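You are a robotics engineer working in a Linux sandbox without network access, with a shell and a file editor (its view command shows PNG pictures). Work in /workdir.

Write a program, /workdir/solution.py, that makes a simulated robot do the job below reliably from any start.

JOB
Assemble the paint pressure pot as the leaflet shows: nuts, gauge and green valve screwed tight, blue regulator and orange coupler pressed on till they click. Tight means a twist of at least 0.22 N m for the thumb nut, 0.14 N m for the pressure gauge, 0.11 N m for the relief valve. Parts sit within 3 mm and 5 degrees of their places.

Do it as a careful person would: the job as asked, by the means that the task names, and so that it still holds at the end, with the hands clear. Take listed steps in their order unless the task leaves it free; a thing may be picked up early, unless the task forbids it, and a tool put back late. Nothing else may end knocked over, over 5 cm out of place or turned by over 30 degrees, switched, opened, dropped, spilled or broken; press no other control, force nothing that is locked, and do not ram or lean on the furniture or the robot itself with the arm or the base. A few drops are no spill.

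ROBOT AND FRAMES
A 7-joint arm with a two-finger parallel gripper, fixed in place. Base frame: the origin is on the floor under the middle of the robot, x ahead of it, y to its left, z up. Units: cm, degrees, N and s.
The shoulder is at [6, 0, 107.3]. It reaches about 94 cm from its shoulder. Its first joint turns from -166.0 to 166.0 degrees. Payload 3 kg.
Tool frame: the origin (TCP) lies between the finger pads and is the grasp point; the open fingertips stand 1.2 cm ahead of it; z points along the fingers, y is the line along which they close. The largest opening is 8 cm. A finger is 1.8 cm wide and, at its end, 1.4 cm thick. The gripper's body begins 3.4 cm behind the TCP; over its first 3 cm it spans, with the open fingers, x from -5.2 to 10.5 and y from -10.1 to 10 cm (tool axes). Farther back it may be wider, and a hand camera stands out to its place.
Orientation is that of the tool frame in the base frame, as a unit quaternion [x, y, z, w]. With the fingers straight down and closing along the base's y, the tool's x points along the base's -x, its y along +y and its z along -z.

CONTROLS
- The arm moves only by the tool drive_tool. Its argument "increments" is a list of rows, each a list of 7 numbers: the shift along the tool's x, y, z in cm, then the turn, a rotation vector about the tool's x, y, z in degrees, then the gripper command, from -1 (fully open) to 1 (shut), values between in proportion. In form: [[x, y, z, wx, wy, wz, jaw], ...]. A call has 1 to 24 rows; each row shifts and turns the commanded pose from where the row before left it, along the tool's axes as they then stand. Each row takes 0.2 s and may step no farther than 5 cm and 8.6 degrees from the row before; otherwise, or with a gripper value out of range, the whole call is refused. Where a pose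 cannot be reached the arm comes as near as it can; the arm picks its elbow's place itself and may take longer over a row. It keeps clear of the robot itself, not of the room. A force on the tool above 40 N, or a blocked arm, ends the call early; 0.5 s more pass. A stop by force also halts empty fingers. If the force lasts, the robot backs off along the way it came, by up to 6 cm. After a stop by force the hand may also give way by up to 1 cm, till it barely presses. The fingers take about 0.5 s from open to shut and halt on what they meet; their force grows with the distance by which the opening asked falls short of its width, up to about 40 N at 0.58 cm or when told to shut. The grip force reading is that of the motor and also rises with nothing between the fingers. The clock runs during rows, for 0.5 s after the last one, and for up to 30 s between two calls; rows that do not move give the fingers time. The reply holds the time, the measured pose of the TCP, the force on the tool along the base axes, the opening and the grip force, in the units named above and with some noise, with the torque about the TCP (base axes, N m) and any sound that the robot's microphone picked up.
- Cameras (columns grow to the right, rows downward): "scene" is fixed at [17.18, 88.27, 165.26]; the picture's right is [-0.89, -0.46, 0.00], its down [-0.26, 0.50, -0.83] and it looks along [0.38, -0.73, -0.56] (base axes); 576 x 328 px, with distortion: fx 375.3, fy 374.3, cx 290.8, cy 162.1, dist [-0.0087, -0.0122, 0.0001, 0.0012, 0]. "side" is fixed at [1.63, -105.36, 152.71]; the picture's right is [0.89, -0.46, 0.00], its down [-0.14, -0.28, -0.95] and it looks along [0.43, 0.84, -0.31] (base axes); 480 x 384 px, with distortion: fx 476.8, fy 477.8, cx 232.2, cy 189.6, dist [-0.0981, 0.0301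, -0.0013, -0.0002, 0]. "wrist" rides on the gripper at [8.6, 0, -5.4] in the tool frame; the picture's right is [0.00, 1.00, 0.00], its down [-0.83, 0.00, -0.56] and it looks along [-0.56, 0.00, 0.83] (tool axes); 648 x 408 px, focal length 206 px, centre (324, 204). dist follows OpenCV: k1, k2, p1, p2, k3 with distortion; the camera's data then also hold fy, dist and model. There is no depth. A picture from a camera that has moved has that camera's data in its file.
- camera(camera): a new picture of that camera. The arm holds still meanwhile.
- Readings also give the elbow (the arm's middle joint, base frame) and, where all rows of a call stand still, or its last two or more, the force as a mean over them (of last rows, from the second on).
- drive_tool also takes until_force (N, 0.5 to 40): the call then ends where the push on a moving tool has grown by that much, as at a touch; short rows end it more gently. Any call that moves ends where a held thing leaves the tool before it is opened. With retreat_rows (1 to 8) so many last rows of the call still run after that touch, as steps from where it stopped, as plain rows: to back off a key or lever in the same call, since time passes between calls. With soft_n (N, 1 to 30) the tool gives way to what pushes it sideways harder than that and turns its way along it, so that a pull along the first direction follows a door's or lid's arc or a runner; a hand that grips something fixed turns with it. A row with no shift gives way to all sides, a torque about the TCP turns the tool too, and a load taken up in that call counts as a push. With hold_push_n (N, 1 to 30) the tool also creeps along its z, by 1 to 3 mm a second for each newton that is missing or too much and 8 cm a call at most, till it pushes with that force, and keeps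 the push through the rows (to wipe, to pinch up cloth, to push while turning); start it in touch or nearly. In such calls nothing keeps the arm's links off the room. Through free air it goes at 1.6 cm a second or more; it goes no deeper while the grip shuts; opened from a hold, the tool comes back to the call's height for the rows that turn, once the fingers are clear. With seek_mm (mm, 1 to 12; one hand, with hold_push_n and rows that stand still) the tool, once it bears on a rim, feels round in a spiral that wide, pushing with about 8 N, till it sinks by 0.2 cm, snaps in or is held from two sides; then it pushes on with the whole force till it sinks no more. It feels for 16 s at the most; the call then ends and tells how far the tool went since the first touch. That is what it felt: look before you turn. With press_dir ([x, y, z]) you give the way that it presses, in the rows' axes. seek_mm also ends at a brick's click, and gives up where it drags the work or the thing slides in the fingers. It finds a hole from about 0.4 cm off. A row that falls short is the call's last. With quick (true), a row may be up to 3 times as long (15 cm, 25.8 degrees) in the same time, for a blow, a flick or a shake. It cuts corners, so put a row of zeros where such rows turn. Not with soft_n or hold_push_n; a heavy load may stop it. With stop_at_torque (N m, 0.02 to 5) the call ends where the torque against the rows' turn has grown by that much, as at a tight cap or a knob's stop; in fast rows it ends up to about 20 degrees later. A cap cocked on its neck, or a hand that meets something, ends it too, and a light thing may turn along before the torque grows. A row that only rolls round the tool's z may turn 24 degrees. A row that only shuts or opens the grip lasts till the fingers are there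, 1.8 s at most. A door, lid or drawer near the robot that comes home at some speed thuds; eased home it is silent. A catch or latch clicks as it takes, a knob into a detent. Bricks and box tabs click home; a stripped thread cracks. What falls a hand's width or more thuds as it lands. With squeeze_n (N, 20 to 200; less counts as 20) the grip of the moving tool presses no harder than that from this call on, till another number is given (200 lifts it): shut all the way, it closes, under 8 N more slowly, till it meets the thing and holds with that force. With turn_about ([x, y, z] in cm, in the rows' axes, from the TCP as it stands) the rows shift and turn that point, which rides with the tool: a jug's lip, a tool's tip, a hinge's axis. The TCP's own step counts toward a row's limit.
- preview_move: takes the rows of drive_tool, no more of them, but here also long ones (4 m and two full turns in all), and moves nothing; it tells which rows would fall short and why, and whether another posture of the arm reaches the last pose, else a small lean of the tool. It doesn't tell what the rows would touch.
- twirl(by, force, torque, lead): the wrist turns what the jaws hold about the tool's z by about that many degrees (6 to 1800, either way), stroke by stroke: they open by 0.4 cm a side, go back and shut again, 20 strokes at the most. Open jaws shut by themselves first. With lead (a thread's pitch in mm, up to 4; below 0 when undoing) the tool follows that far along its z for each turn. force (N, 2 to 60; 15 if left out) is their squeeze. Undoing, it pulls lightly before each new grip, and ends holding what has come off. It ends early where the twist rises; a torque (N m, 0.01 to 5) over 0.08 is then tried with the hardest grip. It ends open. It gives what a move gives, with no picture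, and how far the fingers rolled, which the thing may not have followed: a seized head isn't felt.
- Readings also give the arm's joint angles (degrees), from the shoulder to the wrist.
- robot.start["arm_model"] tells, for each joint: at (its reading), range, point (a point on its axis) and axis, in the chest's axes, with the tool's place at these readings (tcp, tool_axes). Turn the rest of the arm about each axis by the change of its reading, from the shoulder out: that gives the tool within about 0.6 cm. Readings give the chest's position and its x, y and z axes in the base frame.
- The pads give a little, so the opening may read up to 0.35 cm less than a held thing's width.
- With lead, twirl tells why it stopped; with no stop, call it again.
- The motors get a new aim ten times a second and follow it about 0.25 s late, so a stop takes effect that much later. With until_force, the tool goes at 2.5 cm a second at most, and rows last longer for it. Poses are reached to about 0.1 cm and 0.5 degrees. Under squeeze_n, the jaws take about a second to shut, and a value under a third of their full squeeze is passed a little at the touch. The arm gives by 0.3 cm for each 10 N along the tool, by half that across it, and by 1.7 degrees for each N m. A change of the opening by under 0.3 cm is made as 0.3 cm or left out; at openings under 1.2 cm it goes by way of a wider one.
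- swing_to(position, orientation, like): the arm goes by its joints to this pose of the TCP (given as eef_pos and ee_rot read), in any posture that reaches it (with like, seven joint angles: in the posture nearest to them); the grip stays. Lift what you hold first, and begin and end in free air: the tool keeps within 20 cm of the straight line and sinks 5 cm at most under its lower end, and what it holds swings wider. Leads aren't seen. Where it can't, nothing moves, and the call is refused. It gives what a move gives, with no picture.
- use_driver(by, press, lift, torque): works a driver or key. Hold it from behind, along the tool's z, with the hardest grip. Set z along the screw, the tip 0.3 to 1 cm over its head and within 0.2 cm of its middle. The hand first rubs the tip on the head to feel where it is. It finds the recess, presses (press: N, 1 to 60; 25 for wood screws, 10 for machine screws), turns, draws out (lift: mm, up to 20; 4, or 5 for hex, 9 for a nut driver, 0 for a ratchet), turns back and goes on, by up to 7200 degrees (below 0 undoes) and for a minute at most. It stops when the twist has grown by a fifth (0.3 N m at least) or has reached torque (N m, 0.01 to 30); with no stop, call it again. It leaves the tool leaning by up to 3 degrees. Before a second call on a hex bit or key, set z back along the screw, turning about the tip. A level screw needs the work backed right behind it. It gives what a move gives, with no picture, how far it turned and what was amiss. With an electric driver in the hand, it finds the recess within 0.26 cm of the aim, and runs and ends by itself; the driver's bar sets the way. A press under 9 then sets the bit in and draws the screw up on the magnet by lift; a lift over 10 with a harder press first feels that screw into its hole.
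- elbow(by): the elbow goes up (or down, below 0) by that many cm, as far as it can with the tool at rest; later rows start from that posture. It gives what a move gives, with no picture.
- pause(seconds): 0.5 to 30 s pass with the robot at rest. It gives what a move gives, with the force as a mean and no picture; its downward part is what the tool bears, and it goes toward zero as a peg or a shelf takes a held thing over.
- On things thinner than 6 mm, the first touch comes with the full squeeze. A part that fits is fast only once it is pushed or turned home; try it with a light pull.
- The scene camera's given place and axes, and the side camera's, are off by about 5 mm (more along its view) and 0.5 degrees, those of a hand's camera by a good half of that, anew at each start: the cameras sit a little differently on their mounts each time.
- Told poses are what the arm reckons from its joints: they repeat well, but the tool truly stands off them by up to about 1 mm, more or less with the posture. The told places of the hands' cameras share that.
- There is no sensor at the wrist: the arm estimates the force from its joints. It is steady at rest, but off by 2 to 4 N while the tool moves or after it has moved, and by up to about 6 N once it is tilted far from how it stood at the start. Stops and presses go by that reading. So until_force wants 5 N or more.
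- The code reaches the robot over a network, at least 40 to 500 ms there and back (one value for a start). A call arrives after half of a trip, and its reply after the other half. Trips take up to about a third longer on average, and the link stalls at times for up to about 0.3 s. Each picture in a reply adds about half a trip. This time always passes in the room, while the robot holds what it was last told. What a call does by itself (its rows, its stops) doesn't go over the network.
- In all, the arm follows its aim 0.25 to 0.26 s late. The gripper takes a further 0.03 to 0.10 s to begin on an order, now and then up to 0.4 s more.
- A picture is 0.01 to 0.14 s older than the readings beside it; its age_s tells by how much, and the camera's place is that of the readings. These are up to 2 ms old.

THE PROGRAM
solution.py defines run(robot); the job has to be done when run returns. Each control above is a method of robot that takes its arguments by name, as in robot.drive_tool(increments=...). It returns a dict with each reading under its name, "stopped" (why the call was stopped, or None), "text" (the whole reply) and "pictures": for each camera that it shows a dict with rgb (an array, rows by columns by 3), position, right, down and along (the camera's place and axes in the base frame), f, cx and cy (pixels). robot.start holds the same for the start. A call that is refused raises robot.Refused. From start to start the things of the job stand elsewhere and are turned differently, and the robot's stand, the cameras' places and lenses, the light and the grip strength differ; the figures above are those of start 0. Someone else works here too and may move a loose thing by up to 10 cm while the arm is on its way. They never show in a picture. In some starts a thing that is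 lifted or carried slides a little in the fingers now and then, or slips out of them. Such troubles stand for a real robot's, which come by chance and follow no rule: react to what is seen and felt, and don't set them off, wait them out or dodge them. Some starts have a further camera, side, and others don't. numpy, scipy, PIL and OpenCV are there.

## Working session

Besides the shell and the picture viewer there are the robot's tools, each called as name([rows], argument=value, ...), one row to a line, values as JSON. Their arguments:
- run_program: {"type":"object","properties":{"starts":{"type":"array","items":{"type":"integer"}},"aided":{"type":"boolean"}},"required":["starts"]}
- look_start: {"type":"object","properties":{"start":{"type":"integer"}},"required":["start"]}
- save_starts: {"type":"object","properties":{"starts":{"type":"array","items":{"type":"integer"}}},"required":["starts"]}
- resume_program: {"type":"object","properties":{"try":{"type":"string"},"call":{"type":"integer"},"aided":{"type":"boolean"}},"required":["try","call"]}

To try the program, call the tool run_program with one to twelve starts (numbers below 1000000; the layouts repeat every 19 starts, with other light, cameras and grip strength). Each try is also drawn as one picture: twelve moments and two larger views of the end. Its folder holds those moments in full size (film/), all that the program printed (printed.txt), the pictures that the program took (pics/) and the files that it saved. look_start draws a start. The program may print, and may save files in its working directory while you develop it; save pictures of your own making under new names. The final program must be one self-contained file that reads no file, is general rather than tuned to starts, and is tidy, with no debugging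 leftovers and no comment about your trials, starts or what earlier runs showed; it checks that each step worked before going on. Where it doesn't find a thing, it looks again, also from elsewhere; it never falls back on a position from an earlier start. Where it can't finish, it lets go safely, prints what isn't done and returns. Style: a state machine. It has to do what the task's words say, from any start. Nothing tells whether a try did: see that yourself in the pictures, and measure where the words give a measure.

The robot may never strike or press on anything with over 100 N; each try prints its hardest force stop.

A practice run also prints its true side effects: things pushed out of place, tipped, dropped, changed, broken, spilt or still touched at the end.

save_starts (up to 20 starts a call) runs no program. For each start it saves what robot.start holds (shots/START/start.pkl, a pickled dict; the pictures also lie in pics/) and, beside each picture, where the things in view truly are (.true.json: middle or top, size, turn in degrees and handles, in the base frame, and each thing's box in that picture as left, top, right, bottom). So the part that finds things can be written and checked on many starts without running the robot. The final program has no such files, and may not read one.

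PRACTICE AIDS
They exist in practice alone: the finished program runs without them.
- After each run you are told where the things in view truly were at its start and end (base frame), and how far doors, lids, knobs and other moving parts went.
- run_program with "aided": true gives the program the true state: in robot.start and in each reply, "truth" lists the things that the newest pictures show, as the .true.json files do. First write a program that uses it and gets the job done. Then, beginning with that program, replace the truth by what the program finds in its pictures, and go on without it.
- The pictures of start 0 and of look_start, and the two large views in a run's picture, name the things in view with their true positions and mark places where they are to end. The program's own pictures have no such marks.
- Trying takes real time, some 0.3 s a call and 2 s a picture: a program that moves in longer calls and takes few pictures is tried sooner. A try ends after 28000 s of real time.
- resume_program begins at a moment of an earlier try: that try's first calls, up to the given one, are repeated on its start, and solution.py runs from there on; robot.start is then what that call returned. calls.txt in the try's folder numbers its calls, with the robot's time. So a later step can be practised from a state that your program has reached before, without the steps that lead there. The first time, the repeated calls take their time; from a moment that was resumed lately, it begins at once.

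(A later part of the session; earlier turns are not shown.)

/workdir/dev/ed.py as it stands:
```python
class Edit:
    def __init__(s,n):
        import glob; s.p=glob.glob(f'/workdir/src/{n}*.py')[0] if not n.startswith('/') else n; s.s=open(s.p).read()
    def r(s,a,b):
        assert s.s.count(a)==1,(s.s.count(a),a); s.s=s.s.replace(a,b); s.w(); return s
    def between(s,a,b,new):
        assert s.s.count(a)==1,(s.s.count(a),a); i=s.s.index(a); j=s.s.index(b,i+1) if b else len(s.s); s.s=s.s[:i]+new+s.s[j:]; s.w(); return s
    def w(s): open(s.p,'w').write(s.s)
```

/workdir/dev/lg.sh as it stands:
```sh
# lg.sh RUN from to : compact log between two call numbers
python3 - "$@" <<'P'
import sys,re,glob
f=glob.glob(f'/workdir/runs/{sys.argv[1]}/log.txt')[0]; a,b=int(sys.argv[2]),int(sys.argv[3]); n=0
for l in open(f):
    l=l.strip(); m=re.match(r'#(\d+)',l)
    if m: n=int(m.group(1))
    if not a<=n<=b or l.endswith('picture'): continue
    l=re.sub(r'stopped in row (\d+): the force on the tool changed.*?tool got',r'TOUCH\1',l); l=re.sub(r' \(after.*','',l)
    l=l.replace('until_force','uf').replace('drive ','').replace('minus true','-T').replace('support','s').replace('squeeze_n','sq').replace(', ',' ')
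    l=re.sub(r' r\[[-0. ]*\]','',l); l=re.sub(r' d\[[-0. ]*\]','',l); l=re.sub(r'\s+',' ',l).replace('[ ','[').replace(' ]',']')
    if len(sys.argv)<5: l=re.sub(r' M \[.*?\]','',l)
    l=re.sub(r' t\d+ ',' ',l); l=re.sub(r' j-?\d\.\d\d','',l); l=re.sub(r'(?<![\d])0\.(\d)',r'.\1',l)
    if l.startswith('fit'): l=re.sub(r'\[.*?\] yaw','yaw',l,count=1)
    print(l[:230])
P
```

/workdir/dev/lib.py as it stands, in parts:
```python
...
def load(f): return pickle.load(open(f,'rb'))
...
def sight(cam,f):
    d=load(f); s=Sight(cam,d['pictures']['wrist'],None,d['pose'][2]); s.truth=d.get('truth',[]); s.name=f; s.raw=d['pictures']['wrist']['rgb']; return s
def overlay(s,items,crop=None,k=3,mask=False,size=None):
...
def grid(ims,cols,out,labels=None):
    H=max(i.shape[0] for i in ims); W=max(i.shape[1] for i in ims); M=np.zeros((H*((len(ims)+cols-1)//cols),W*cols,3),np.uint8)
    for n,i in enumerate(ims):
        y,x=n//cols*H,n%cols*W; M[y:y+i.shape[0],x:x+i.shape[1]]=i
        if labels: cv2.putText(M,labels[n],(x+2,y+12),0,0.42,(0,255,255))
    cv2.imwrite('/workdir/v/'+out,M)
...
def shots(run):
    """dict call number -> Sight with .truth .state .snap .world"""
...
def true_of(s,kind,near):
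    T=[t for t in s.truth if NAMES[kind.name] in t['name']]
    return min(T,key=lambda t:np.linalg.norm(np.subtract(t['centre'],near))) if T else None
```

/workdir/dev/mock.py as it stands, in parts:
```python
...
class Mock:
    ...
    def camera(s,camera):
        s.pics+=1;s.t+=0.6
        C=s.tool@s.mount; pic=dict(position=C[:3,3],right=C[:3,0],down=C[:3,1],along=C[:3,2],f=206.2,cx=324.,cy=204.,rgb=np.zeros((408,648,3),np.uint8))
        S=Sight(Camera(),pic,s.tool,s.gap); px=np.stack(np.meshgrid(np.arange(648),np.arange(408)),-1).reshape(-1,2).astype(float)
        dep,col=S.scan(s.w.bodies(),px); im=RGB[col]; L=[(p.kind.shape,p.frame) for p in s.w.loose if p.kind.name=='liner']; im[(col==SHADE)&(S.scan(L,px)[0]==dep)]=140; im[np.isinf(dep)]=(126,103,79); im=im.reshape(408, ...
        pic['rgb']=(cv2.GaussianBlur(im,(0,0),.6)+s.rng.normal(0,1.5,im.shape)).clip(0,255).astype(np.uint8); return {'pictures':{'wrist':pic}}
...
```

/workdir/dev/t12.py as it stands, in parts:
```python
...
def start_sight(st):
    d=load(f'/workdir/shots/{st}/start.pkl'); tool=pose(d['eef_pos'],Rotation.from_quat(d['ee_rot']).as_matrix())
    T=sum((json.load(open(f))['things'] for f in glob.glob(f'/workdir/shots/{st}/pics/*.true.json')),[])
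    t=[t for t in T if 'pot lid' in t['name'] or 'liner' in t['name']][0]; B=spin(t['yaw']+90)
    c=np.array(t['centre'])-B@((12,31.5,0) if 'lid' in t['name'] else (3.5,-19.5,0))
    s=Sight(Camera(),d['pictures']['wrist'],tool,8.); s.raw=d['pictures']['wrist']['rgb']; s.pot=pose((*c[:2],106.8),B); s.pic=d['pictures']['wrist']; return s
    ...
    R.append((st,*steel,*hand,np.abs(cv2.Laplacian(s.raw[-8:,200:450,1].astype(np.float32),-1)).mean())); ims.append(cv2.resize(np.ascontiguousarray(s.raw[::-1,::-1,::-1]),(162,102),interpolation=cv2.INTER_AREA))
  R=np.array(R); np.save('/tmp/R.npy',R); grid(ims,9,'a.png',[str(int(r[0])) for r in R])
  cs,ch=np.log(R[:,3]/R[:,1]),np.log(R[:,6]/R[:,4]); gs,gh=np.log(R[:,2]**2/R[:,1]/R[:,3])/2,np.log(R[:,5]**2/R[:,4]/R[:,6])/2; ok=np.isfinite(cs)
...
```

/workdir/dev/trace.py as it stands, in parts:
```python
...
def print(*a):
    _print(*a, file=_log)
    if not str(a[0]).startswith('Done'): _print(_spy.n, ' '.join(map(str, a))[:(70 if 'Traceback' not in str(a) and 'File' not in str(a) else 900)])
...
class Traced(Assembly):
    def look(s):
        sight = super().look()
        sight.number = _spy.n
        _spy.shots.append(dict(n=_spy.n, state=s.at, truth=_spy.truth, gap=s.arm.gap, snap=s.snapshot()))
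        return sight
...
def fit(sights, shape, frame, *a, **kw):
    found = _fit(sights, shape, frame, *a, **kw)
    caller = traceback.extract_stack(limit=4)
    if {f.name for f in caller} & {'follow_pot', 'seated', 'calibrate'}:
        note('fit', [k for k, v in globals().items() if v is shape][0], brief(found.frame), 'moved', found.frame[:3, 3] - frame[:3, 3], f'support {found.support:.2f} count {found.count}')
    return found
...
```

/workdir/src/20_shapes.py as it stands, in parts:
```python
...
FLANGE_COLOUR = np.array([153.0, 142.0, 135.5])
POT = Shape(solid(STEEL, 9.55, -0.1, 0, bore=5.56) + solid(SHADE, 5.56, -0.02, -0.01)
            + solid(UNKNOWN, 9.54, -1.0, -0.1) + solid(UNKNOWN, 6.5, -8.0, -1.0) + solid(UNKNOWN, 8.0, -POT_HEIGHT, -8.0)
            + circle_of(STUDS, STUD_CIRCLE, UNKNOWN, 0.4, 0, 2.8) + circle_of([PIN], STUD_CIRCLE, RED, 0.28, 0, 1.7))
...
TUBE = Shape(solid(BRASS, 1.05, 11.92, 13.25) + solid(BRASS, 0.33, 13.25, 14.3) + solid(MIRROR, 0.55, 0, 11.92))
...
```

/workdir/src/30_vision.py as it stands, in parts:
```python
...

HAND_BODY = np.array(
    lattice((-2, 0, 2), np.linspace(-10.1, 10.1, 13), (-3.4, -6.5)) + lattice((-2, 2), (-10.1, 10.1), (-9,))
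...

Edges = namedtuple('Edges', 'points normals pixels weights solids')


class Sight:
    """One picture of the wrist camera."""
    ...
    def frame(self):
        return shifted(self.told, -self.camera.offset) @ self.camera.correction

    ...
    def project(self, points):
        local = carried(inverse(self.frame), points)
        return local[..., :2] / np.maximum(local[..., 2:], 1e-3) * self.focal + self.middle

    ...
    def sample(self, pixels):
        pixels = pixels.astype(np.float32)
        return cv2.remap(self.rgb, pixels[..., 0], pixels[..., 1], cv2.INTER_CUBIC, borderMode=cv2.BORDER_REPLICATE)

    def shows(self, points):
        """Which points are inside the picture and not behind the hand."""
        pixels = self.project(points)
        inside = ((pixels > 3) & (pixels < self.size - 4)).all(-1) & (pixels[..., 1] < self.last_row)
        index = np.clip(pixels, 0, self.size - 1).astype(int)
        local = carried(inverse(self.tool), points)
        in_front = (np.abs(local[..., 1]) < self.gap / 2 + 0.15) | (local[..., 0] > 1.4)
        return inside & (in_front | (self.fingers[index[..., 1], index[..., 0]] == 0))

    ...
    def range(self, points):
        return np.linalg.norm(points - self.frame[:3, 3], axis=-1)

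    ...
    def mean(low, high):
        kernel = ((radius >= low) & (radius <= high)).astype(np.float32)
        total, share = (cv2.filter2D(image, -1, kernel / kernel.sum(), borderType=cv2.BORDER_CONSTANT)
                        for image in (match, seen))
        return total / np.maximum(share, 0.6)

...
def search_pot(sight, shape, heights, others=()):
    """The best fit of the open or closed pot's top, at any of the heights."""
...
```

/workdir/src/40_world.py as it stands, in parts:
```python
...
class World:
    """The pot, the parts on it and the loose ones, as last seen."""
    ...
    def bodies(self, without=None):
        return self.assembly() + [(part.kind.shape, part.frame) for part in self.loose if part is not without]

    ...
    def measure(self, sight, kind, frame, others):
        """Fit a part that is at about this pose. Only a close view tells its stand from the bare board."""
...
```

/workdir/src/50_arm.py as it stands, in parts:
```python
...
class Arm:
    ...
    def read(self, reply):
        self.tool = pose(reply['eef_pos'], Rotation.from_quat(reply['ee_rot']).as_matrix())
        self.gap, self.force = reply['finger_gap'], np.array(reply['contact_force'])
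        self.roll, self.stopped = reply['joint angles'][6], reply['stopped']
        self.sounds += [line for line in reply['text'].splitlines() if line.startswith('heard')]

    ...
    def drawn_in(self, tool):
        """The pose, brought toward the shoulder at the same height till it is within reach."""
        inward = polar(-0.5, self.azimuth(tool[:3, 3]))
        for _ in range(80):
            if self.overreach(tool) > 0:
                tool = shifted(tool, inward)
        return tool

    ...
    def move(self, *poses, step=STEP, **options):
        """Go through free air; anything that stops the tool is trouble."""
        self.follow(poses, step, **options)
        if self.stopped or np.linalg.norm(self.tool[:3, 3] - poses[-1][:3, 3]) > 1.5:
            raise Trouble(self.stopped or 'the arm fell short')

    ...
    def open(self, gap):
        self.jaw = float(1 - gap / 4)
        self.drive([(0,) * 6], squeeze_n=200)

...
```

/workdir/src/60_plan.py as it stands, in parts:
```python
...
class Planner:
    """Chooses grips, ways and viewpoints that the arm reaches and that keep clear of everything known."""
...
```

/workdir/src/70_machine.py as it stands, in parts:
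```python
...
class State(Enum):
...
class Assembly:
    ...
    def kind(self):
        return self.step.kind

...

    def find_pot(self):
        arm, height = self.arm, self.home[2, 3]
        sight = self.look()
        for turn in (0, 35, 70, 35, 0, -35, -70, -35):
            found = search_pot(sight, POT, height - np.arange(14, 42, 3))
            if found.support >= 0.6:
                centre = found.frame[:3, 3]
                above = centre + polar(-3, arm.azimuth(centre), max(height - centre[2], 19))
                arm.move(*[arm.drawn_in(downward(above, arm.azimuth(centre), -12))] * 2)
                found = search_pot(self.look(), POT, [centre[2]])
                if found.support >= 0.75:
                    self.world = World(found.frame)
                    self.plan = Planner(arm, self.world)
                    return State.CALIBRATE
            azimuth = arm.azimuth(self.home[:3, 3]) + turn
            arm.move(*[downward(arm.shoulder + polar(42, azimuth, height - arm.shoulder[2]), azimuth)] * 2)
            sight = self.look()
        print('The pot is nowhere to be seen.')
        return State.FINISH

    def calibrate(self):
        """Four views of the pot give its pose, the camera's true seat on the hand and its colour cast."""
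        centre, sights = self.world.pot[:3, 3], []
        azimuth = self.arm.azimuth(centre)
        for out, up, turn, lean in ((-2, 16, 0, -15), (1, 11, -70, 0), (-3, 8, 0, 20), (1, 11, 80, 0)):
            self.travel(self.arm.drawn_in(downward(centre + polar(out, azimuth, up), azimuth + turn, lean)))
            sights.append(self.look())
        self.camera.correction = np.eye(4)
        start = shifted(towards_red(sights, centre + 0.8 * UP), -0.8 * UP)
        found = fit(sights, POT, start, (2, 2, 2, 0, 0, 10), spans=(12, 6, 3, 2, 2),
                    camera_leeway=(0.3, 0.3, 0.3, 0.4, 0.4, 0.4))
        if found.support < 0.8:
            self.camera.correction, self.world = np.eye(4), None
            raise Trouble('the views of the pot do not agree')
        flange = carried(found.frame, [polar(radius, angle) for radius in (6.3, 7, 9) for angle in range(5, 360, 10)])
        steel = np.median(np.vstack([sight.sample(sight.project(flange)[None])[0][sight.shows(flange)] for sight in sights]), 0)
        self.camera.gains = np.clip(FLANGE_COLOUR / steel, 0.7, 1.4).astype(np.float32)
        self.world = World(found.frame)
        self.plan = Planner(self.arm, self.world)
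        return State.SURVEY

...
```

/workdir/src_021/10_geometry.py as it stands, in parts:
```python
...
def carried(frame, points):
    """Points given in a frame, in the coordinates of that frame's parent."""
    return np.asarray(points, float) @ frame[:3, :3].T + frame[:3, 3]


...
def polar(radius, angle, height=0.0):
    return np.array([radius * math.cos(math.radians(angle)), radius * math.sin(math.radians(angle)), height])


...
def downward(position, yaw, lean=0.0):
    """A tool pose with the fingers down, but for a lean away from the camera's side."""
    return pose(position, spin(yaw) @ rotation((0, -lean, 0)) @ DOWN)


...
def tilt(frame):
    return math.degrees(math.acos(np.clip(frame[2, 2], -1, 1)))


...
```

View /workdir/v/a.png

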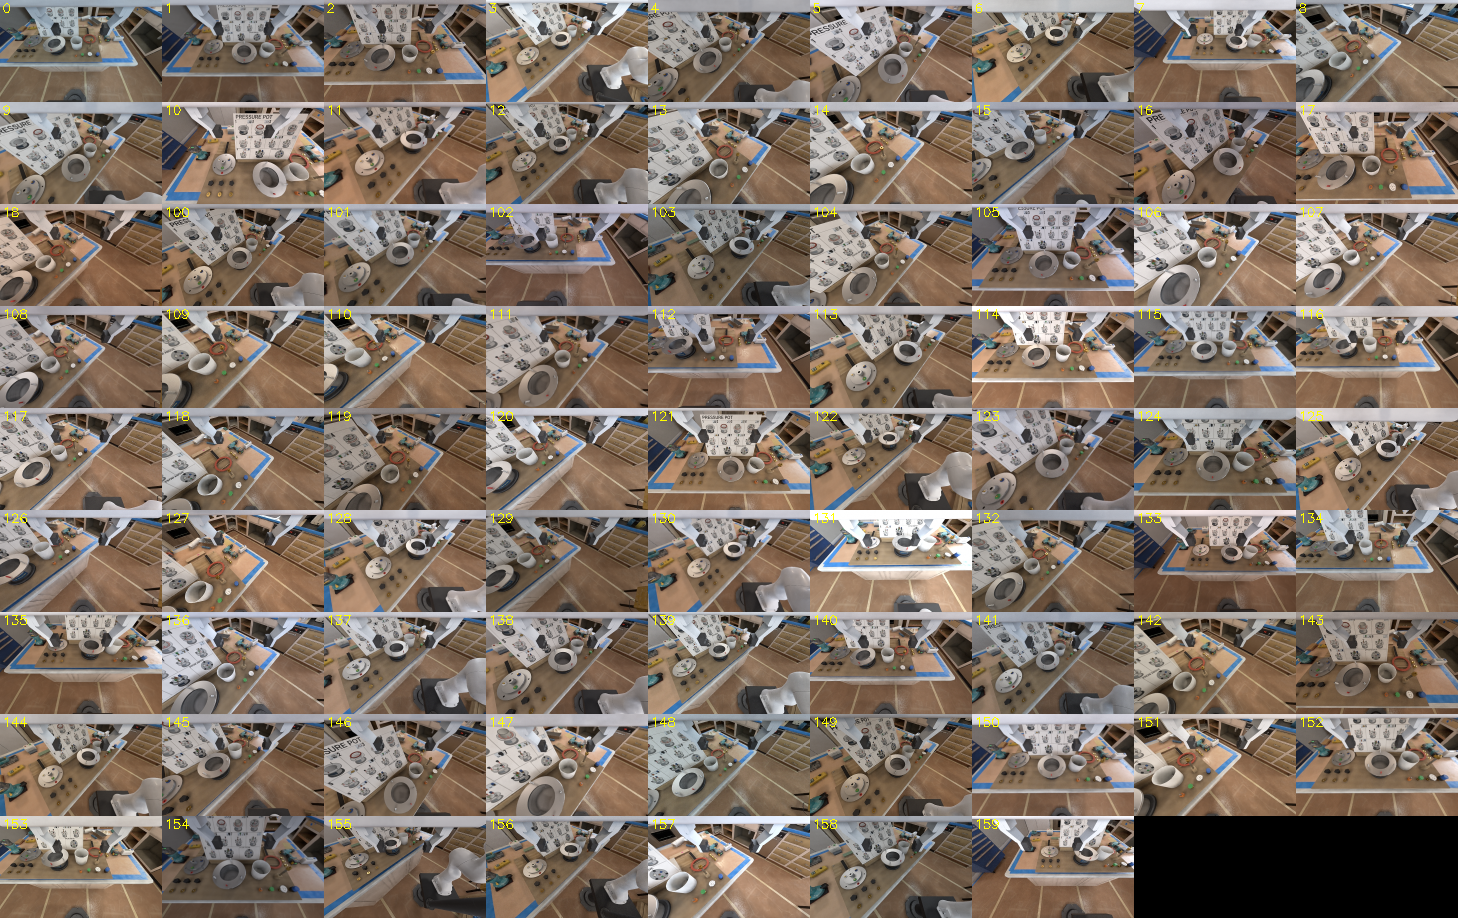

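```bash
cd /workdir; python3 - <<'P'
exec(open('/workdir/dev/ed.py').read())
import numpy as np
R=np.load('/tmp/R.npy'); print('hand median',np.median(R[:,4:7],0),'steel',np.nanmedian(R[:,1:4],0))
e=Edit('30')
e.r('''HAND_BODY = np.array(''','''HAND_COLOUR = np.array([182.0, 182.0, 187.0])
HAND_BODY = np.array(''')
e.r('''

Edges = namedtuple(''','''
    def balance(self, seen, true):
        """Correct later pictures so that a colour that was seen comes out as it truly is."""
        gains = self.gains * true / np.maximum(seen, 1)
        level = gains.mean()
        self.gains = (np.clip(gains / level, 0.7, 1.4) * np.clip(level, 0.7, 1.4)).astype(np.float32)


Edges = namedtuple(''')
e.r('''    def shows(self, points):''','''    def hand_colour(self):
        return np.median(self.rgb[-6:, self.size[0] // 3:2 * self.size[0] // 3].reshape(-1, 3), 0)

    def flange_colours(self, pot):
        points = carried(pot, [polar(radius, angle) for radius in (6.3, 7, 9) for angle in range(5, 360, 10)])
        return self.sample(self.project(points)[None])[0][self.shows(points)]

    def shows(self, points):''')
m=Edit('70')
m.between('''    def find_pot(self):''','''    def calibrate(self):''','''    def find_pot(self):
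        """Look round till something like the pot shows, and check that from above."""
        arm, height = self.arm, self.home[2, 3]
        for turn in (0, 35, 70, 35, 0, -35, -70, -35):
            self.camera.balance(self.look().hand_colour(), HAND_COLOUR)
            found = search_pot(self.look(), POT, height - np.arange(14, 42, 3))
            if found.support >= 0.5:
                centre = found.frame[:3, 3]
                above = centre + polar(-3, arm.azimuth(centre), max(height - centre[2], 19))
                arm.shift_to(arm.drawn_in(downward(above, arm.azimuth(centre), -12)))
                found = search_pot(sight := self.look(), POT, [centre[2]])
                if found.support >= 0.4:
                    self.camera.balance(np.median(sight.flange_colours(found.frame), 0), FLANGE_COLOUR)
                    found = search_pot(self.look(), POT, [centre[2]])
                if found.support >= 0.75:
                    self.settle_on(found.frame)
                    return State.CALIBRATE
            azimuth = arm.azimuth(self.home[:3, 3]) + turn
            arm.shift_to(downward(arm.shoulder + polar(42, azimuth, height - arm.shoulder[2]), azimuth))
        print('The pot is nowhere to be seen.')
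        return State.FINISH

    def settle_on(self, pot):
        self.world = World(pot)
        self.plan = Planner(self.arm, self.world)

'''.replace('arm.shift_to(arm.drawn_in(downward(above, arm.azimuth(centre), -12)))','arm.move(*[arm.drawn_in(downward(above, arm.azimuth(centre), -12))] * 2)').replace('arm.shift_to(downward(arm.shoulder + polar(42, azimuth, height - arm.shoulder[2]), azimuth))','arm.move(*[downward(arm.shoulder + polar(42, azimuth, height - arm.shoulder[2]), azimuth)] * 2)'))
m.between('''        flange = carried(found.frame, [polar(radius, angle) for''','''        return State.SURVEY''','''        steel = np.median(np.vstack([sight.flange_colours(found.frame) for sight in sights]), 0)
        self.camera.balance(steel, FLANGE_COLOUR)
        self.settle_on(found.frame)
''')
P
cat > dev/t13.py <<'P'
exec(open('/workdir/dev/t12.py').read().split("if __name__")[0])
out=[]
for st in sorted(map(int,os.listdir('shots')))[int(sys.argv[1])::2]:
    s=start_sight(st); cam=s.camera; cam.balance(s.hand_colour(),HAND_COLOUR); t=Sight(cam,s.pic,s.tool,8.)
    f=search_pot(t,POT,s.tool[2,3]-np.arange(14,42,3)); d=np.linalg.norm(f.frame[:3,3]-s.pot[:3,3]) if f.frame is not None else -1
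    if f.support<.8 or d>2: out.append(f'{st}: s {f.support:.2f} d {d:.1f} z {f.frame[2,3] if d>0 else 0:.0f} home z {s.tool[2,3]:.0f}')
print('; '.join(out))
P
export OMP_NUM_THREADS=1; python3 dev/t13.py 0 & python3 dev/t13.py 1; wait; python3 - <<'P'
exec(open('/workdir/dev/lib.py').read())
S=shots('022_start77')
for n in (1,3,7):
    s=S[n]; print(n,s.hand_colour()); s.camera.balance(s.hand_colour(),HAND_COLOUR); s.rgb=cv2.GaussianBlur(s.raw.astype(np.float32)*s.camera.gains,(0,0),.7); f=search_pot(s,POT,[106.8]); print(' hand',s.camera.gains,f.support)
    s.camera.balance(np.median(s.flange_colours(f.frame),0),FLANGE_COLOUR); s.rgb=cv2.GaussianBlur(s.raw.astype(np.float32)*s.camera.gains,(0,0),.7); f=search_pot(s,POT,[106.8]); print(' flange',s.camera.gains,f.support)
P
```

```text
hand median [181.33232117 183.54360962 188.05639648] steel [162.41536713 154.57458496 147.69422913]
110: s 0.00 d -1.0 z 0 home z 127; 112: s 0.77 d 0.4 z 107 home z 127; 118: s 0.34 d 21.7 z 94 home z 134; 120: s 0.78 d 0.5 z 107 home z 130; 122: s 0.78 d 0.7 z 107 home z 129; 142: s 0.78 d 0.5 z 107 home z 133
8: s 0.73 d 1.2 z 107 home z 133; 14: s 0.78 d 0.6 z 107 home z 128; 109: s 0.34 d 35.8 z 101 home z 126; 127: s 0.33 d 20.8 z 93 home z 136; 151: s 0.39 d 36.7 z 101 home z 127; 155: s 0.79 d 0.8 z 106 home z 128; 157: s 0.00 d -1.0 z 0 home z 129
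1 [178.037 198.425 218.517]
 hand [1.022 0.917 0.856] 0.8584070796460177
 flange [1.067 0.916 0.822] 0.8794642857142857
3 [184.268 206.813 227.922]
 hand [0.988 0.88  0.82 ] 1.0
 flange [1.12  0.952 0.856] 1.0
7 [197.547 221.86  244.534]
 hand [0.921 0.82  0.765] 1.0
 flange [1.045 0.892 0.8  ] 1.0
```

```bash
cd /workdir; cat > dev/fl.sh <<'P'
# fl.sh RUN from to : flow only
bash /workdir/dev/lg.sh $1 $2 $3 | grep -v "^fit\|^part True\|^== \(choose\|recover\|approach\|grasp\|examine\)" | awk '/^#/ { if ($0 ~ /TOUCH|stopped|sq=30|heard|seek/) {sub(/ d\[[^]]*\]/,""); sub(/ r\[[^]]*\]/,""); sub(/ J7 [-0-9.]*/,""); print substr($0,1,120)}; next } /^==/ {print $1,$2; next} {print substr($0,1,170)}' | sed 's/ yaw .0 true tilt/ tt/g'
P
bash dev/fl.sh 022_start75 409 500; echo ....; bash dev/fl.sh 022_start74 449 460
```

```text
CARRY: practice drop of the tube
== search
KNOWN 0 [-12.2 -34.2 .9] tilt 88 | -T [.27 -.03 .27] tt 90;
KNOWN 1 [-12.3 -34. .9] tilt 88 | -T [.07 .05 .24] tt 90;
GRIP detours 2 opening 3.5 slant 28 way [0. 0. 1.]
part False [59.59 3.43 98.19] yaw -154.0 tilt 88.0 | -T [-.34 -.21 .24] tt 90
== search
KNOWN 0 [-12.3 -33.9 .9] tilt 88 | -T [.02 .05 .27] tt 90;
KNOWN 1 [-12.3 -34. .9] tilt 88 | -T [.03 .04 .25] tt 90;
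GRIP detours 2 opening 3.5 slant 26 way [0. 0. 1.]
part False [59.6 3.39 98.2] yaw -154.2 tilt 88.0 | -T [-.34 -.21 .25] tt 90
== search
KNOWN 0 [-12.4 -33.9 .9] tilt 88 | -T [-.01 .03 .27] tt 90;
KNOWN 1 [-12.3 -34. .9] tilt 88 | -T [.04 .04 .26] tt 90;
GRIP detours 2 opening 3.5 slant 26 way [0. 0. 1.]
part False [59.61 3.43 98.21] yaw -154.1 tilt 88.0 | -T [-.32 -.2 .26] tt 90
== search
KNOWN 0 [-12.3 -33.9 .9] tilt 88 | -T [.01 .04 .27] tt 90;
KNOWN 1 [-12.3 -33.9 .9] tilt 88 | -T [.04 .06 .27] tt 90;
GRIP detours 2 opening 3.5 slant 26 way [0. 0. 1.]
part False [59.62 3.38 98.22] yaw -154.2 tilt 88.0 | -T [-.32 -.23 .27] tt 90
== search
KNOWN 0 [-12.3 -33.9 .9] tilt 88 | -T [0. .05 .27] tt 90;
KNOWN 1 [-12.3 -34. .9] tilt 88 | -T [.04 .04 .26] tt 90;
GRIP detours 2 opening 3.5 slant 28 way [0. 0. 1.]
part False [59.59 3.43 98.21] yaw -154.0 tilt 88.0 | -T [-.34 -.2 .26] tt 90
== search
KNOWN 0 [-12.3 -34. .9] tilt 88 | -T [.06 .07 .27] tt 90;
KNOWN 1 [-12.3 -34. .9] tilt 88 | -T [.05 .05 .28] tt 90;
GRIP detours 2 opening 3.5 slant 28 way [0. 0. 1.]
part False [59.63 3.39 98.23] yaw -154.3 tilt 88.0 | -T [-.31 -.2 .28] tt 90
== search
KNOWN 0 [-12.3 -33.9 .9] tilt 88 | -T [.02 .05 .27] tt 90;
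KNOWN 1 [-12.3 -34. .9] tilt 88 | -T [.05 .05 .26] tt 90;
GRIP detours 2 opening 3.5 slant 28 way [0. 0. 1.]
part False [59.63 3.43 98.21] yaw -154.1 tilt 88.0 | -T [-.3 -.19 .26] tt 90
== search
KNOWN 0 [-12.4 -34. .9] tilt 88 | -T [.01 0. .27] tt 90;
....
#449 n7 -> [47.95 -18.79 117.35] F [2.2 -2.6 -2.2] gap 5.34 heard: thud thud thud thud
CARRY: practice drop of the regulator
== search
```

```bash
cd /workdir; python3 - <<'P'
exec(open('/workdir/dev/lib.py').read())
S=shots('022_start75'); ns=[n for n in S if 409<n<436]; print([(n,S[n].state) for n in ns])
ap=[n for n in ns if S[n].state=='approach'][0]; ex=[n for n in ns if S[n].state=='examine'][:3]
s=S[ap]; w=s.world; p=[p for p in w.loose if p.kind.name=='tube'][0]; k=p.kind; oth=w.bodies(p); w.loose.remove(p)
print('single',w.measure(s,k,p.frame,oth)[1:])
E=[S[n] for n in ex]
a=fit(E,TUBE,p.frame,(.3,.3,.03,0,0,6),oth,(3,2)); b=fit(E,TUBE,p.frame,(.3,.3,.3,5,5,6),oth,(4,2)); b2=fit(E,TUBE,b.frame,(.3,.3,.3,5,5,6),oth,(3,2))
for f in (a,b,b2): print(f.support,tilt(f.frame),carried(f.frame,TUBE.middle)-true_of(s,k,p.middle)['centre'],'single',w.measure(s,k,f.frame,oth).support)
grid([overlay(x,[(TUBE,p.frame,oth)],size=360) for x in E+[s]],4,'a.png')
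P
bash dev/fl.sh 022_start76 329 470 | head -70
```

```text
[(414, 'search'), (416, 'examine'), (418, 'examine'), (420, 'examine'), (422, 'approach'), (424, 'grasp'), (426, 'search'), (428, 'examine'), (430, 'examine'), (432, 'examine'), (434, 'approach')]
single (0.6785714285714286, 28)
0.7157894736842105 88.0 [0.096 0.073 0.234] single 0.6071428571428571
0.8409090909090909 91.45574994716753 [0.06  0.045 0.17 ] single 0.8709677419354839
0.8791208791208791 91.96821590595799 [0.047 0.043 0.171] single 0.8709677419354839
CARRY: practice drop of the tube
== search
KNOWN 0 [-2.1 -21.6 .9] tilt 88 | -T [.24 -.04 .07] tt 88;
KNOWN 1 [-2.2 -21.6 .9] tilt 88 | -T [.13 .02 .05] tt 88;
GRIP detours 2 opening 3.5 slant 0 way [0. 0. 1.]
#348 n1 sq=30 -> [57.16 -4.11 98.9] F [.0 -.6 1.1] gap 2.18
== set_down
PUT tilt 88 at [10.06 32.01 .86]
KNOWN 1 [10. 32. .9] tilt 88 | -T [-0. .02 .05] tt 88;
GRIP detours 0 opening 3.5 slant 46 way [0. 0. 1.]
#370 n1 sq=30 -> [65.68 47.31 99.2] F [.4 1.7 .4] gap 2.21
== carry
held True change [-.18 -1.43 .02] [.39 5.95 .02] [60.27 10.13 113.35] yaw 88.7 tilt 5.8 | -T [-.07 -.95 -.03] tt 3
== insert
#381 n24 uf=7 -> [60.6 11.03 122.67] F [.0 .6 .7] gap 2.21 TOUCH8
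#382 n4 hold_push_n=4 seek_mm=3 -> [60.52 11.02 122.05] F [.4 -1.1 4.2] gap 2.21
INSERT: the tube does not go in
== carry
#385 n18 -> [60.27 11.39 126.84] F [1.6 1.3 -1.3] gap .0 stopped in row 16: the held thing left the tool; the commanded 
CARRY: stopped in row 16: the held thing left the tool; the commanded pose is now the measured one
== verify
seated False seat | -T [8.34 -17.18 8.95] tt 88
seated False seat | -T [8.33 -17.25 8.95] tt 88
seated False seat | -T [8.33 -17.26 8.96] tt 88
VERIFY: the tube is not on its seat
== search
KNOWN 0 [-1.8 3.9 10.2] tilt 89 | -T [6.39 -13.39 9.37] tt 88;
KNOWN
== search
KNOWN 0 [-7.9 17.7 .1] tilt 88 | -T [.22 .33 -.66] tt 88;
KNOWN 1 [-8.3 17.4 .9] tilt 88 | -T [-.12 .05 .07] tt 88;
GRIP detours 3 opening 3.3 slant 0 way [0. 0. 1.]
#428 n1 sq=30 -> [53.07 32.21 98.94] F [1.0 -.4 2.4] gap 1.08
== set_down
#432 n11 uf=5 -> [57.96 34.63 98.94] F [-.4 -.3 2.2] gap 1.08 TOUCH11
PUT tilt 88 at [1.09 23.01 .87]
KNOWN 1 [1. 23. .9] tilt 88 | -T [.06 .11 .1] tt 88;
GRIP detours 0 opening 3.5 slant 36 way [0. 0. 1.]
#448 n1 sq=30 -> [55.23 34.89 99.28] F [.8 1.8 1.3] gap 2.21
== carry
held True change [-.04 .06 -1.01] [.01 -.02 -0.] [60.65 11.57 112.43] yaw 104.7 tilt .3 | -T [-.07 .03 -.92] tt 0
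== insert
== release
== verify
seated True seat | -T [.03 -.03 -.04] tt 0
Done: pickup tube through the lid.
GRIP detours 0 opening 3.3 slant 0 way [0. 0. 1.]
#469 n1 sq=30 -> [51.99 -7.52 99.3] F [.3 .4 1.6] gap 1.9
```

View /workdir/v/a.png

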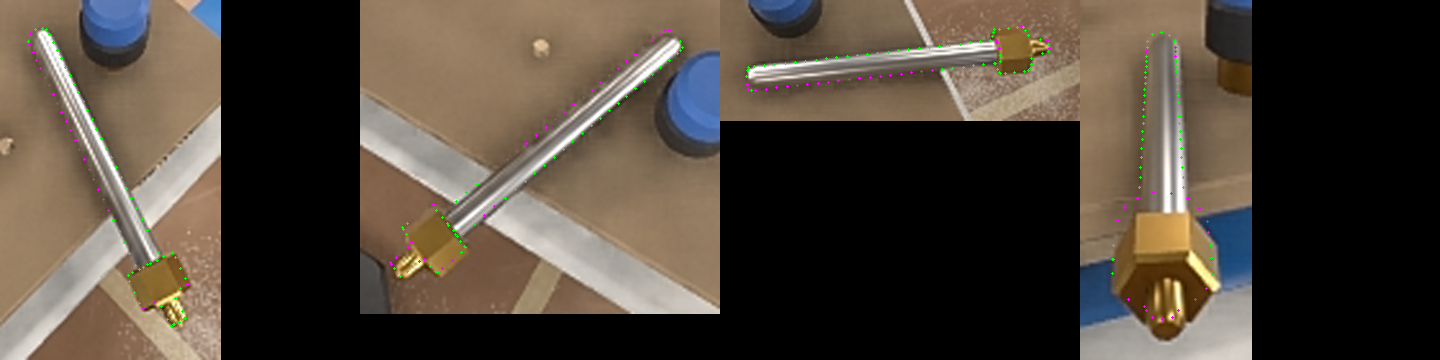

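```bash
cd /workdir; bash dev/fl.sh 022_start73 212 420 | grep -v "^== \(screw\|tighten\|release\|verify\|insert\|start_thr\)\|sq=20\|^seated True" | head -60
```

```text
CARRY: practice drop of the valve
== search
KNOWN 0 [-.7 -11.6 1.9] tilt 180 | -T [.1 .02 -.02] tt 180;
KNOWN 1 [-.7 -11.6 2.] tilt 180 | -T [.06 .01 .02] tt 180;
== make_room
KNOWN 1 [-.8 -11.6 2.] tilt 180 | -T [.05 0. .01] tt 180;
GRIP detours 2 opening 3.9 slant 24 way [0. 0. 1.]
#242 n1 sq=30 -> [45.65 24.73 99.28] F [-2.8 -1.4 1.1] gap 2.48
== set_down
#246 n12 uf=5 -> [54.73 18.26 99.13] F [2.6 -1.5 .7] gap 2.46 TOUCH12
PUT tilt 110 at [.97 -22.06 1.65]
KNOWN 1 [.8 -20.9 1.1] tilt 80 | -T [-.02 -.01 .02] tt 80;
GRIP detours 1 opening 3.9 slant 22 way [0. 0. 1.]
#263 n1 sq=30 -> [55.14 18.82 99.5] F [.4 .3 .7] gap 2.34
== set_down
PUT tilt 3 at [1.07 -25.35 2.27]
KNOWN 1 [1.1 -25.3 2.] tilt 0 | -T [.05 -.03 .01] tt 0;
GRIP detours 0 opening 3.9 slant 0 way [0. 0. 1.]
#283 n1 sq=30 -> [56.85 15.99 101.45] F [-1.2 .1 1.5] gap 2.49
== carry
held True change [.12 -.02 .06] [.18 -.07 -0.] [32.77 32.45 112.27] yaw 104.5 tilt .2 | -T [.08 -.05 .01] tt 1
== refind_pot
== carry
held True change [-.03 -.02 -.02] [1.04 .65 .01] [32.92 33.08 112.3] yaw 97.5 tilt 1.3 | -T [.14 .01 .04] tt 1
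#294 n14 uf=5 -> [32.77 33.12 114.23] F [.0 -2.6 -1.2] gap 2.49 TOUCH14
#298 n6 uf=7 -> [32.9 33.09 114.22] F [-.5 -1.1 -.5] gap 2.49 TOUCH5
Done: green relief valve screwed tight.
GRIP detours 0 opening 5.3 slant 0 way [0. 0. 1.]
#328 n1 sq=30 -> [54.51 4.99 101.87] F [.6 -.8 1.5] gap 3.92
== carry
held True change [.02 -.01 .01] [.8 .62 -0.] [33.96 41.2 112.26] yaw -143.1 tilt 1.3 | -T [.02 -.07 .07] tt 1
#335 n14 uf=5 -> [33.96 41.19 114.65] F [-1.0 -2.4 .4] gap 3.92 TOUCH14
#338 n6 uf=7 -> [34.0 41.18 114.57] F [3.1 -3.2 .2] gap 3.92 TOUCH5
Done: pressure gauge screwed tight.
GRIP detours 0 opening 3.5 slant 0 way [0. 0. 1.]
#368 n1 sq=30 -> [61.16 10.22 110.86] F [.9 -.3 1.4] gap 1.95
== carry
#371 n11 -> [49.55 22.41 128.3] F [-.9 -1.8 -.2] gap 4.53 heard: thud thud
CARRY: practice drop of the tube
== search
KNOWN 0 [-.7 -12.3 .9] tilt 88 | -T [.12 .11 .11] tt 88;
KNOWN 1 [-.7 -12.3 .9] tilt 88 | -T [.11 .09 .11] tt 88;
GRIP detours 3 opening 2.5 slant 36 way [0. 0. 1.]
#392 n1 sq=30 -> [47.4 23.11 99.26] F [1.6 -.6 1.0] gap 1.11
== set_down
#396 n10 uf=7 -> [21.38 53.65 102.06] F [1.7 -1.6 1.9] gap .0 stopped in row 7: the held thing left the tool; the comman
SET_DOWN: the tube has left the hand
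== search
KNOWN 0 [.9 27.4 .9] tilt 88 | -T [-.05 .09 .12] tt 88;
KNOWN 1 [1. 27.4 .9] tilt 88 | -T [-.01 .1 .15] tt 88;
GRIP detours 0 opening 3.5 slant 34 way [0. 0. 1.]
#414 n1 sq=30 -> [16.06 48.5 99.27] F [2.2 -.5 2.6] gap 2.2
== carry
held True change [.01 .05 -.31] [-0. .01 0.] [35.73 36.84 113.25] yaw 141.7 tilt .2 | -T [.1 .04 -.3] tt 1
```

```bash
cd /workdir; for s in 72 73 74 75 76; do echo "--- $s"; grep -E "practice drop|left the tool|GRIP detours [1-3]|PUT|== make_room|== search|Done|KNOWN" runs/022_start$s/log.txt | grep -v "^ *#" | sed 's/^ *//; s/CARRY: practice drop of the /\nDROP /; s/== search.*/S/; s/== make_room.*/PUSH/; s/GRIP detours \(.\).*slant \([0-9]*\).*/g\1@\2/; s/PUT tilt \([0-9]*\).*/put\1/; s/Done.*/ok/; s/CARRY: stopped.*/REALSLIP/; s/KNOWN 1 .*true tilt \([0-9]*\);/k\1/; s/KNOWN 0.*/?/; s/KNOWN/-/' | tr '\n' ' ' | sed 's/ DROP/\n DROP/g' | cut -c1-200; echo; done
```

```text
--- 72
ok 
 DROP liner S ? k0 ok ok 
 DROP washer ok 
 DROP nut ok ok 
 DROP gauge S ? k0 ok S ? ? ? ? ? - 
 DROP tube S ? k88 ok 
 DROP coupler S ? k0 ok ok 

--- 73
ok ok 
 DROP lid S ? k0 ok 
 DROP washer ok 
 DROP nut ok 
 DROP valve S ? k180 PUSH k180 g2@24 put110 k80 g1@22 put3 k0 ok ok 
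 DROP tube S ? k88 g3@36 S ? k88 ok 
 DROP coupler S ? k0 ok ok 

--- 74

 DROP gasket S ? k0 ok 
 DROP liner S ? k0 ok ok 
 DROP washer ok ok ok 
 DROP gauge S ? k0 g1@24 g1@44 put1 k0 ok 
 DROP tube S ? k88 g3@18 put88 - S ? k88 ok ok 
 DROP regulator S - 

--- 75
ok ok 
 DROP lid S ? k14 ok ok 
 DROP nut ok 
 DROP valve S ? k0 ok 
 DROP gauge S ? - S ? - S ? - S ? k69 g1@46 put0 k0 ok 
 DROP tube S ? k90 g2@28 S ? k90 g2@26 S ? k90 g2@26 S ? k90 g2@26 S ? k90 g2@28 S ? k90 g2@28 S ? k90 g2@28 S ? k90 g2@28 S ? k90 g2@28 S ? k90 g2@28 S ? k90 g2@26 S ? k90 g2@26 S ? k90 g2@28 S ? k90
 DROP regulator S ? k0 REALSLIP S ? k90 PUSH k90 g3@12 put90 k90 g1@26 put8 k0 ok 

--- 76
ok ok ok 
 DROP washer ok 
 DROP nut REALSLIP S ? ? ? k0 ok ok 
 DROP gauge S ? k0 ok 
 DROP tube S ? k88 g2@0 put88 k88 REALSLIP S ? - S ? k88 g3@0 put88 k88 ok 
 DROP coupler S ? k0 ok 
 DROP regulator S ? k0 ok 
```

```bash
cd /workdir; ls; ls src dev; wc -l src/*; cat dev/build.py
```

```text
dev
pics
runs
shots
solution.py
src
src_019
src_021
start0
v
dev:
base.py
build.py
cal0.py
cal015.pkl
colours.pkl
data.py
drop.py
ed.py
fl.sh
k0.npy
lg.sh
lib.py
m1.py
m2.py
mc.py
meas.py
mock.py
mockall.sh
mont.py
pk.py
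stats.py
t1.py
t10.py
t11.py
t12.py
t13.py
t2.py
t3.py
t4.py
t5.py
t6.py
t7.py
t8.py
t9.py
t_cal.py
t_dim.py
t_hand.py
t_liner.py
t_liner2.py
t_search.py
t_survey.py
t_w.py
t_wb.py
topple.py
trace.py

src:
10_geometry.py
20_shapes.py
30_vision.py
40_world.py
50_arm.py
60_plan.py
70_machine.py
  203 src/10_geometry.py
  137 src/20_shapes.py
  357 src/30_vision.py
  208 src/40_world.py
  153 src/50_arm.py
  239 src/60_plan.py
  605 src/70_machine.py
 1902 total
"""build.py [final | dev | resume RUN CALL]"""
import sys,glob,pickle,base64
src=''.join(open(f).read() for f in sorted(glob.glob('/workdir/src/[0-8]*.py')))
if sys.argv[1]!='final':
    t=open('/workdir/dev/trace.py').read()
    if sys.argv[1]=='resume':
        P=pickle.load(open(f'/workdir/runs/{sys.argv[2]}/points.pkl','rb')); print({k:v['done'] for k,v in P.items()})
        t=t.replace('RESUME = None','RESUME = %r'%base64.b64encode(pickle.dumps(P[int(sys.argv[3])])))
    src+=t
    if sys.argv[1]=='drop': src+=open('/workdir/dev/drop.py').read()
else: src=src.rstrip()+'\n'
open('/workdir/solution.py','w').write(src); compile(src,'s','exec'); print(len(src.splitlines()),'lines')
```

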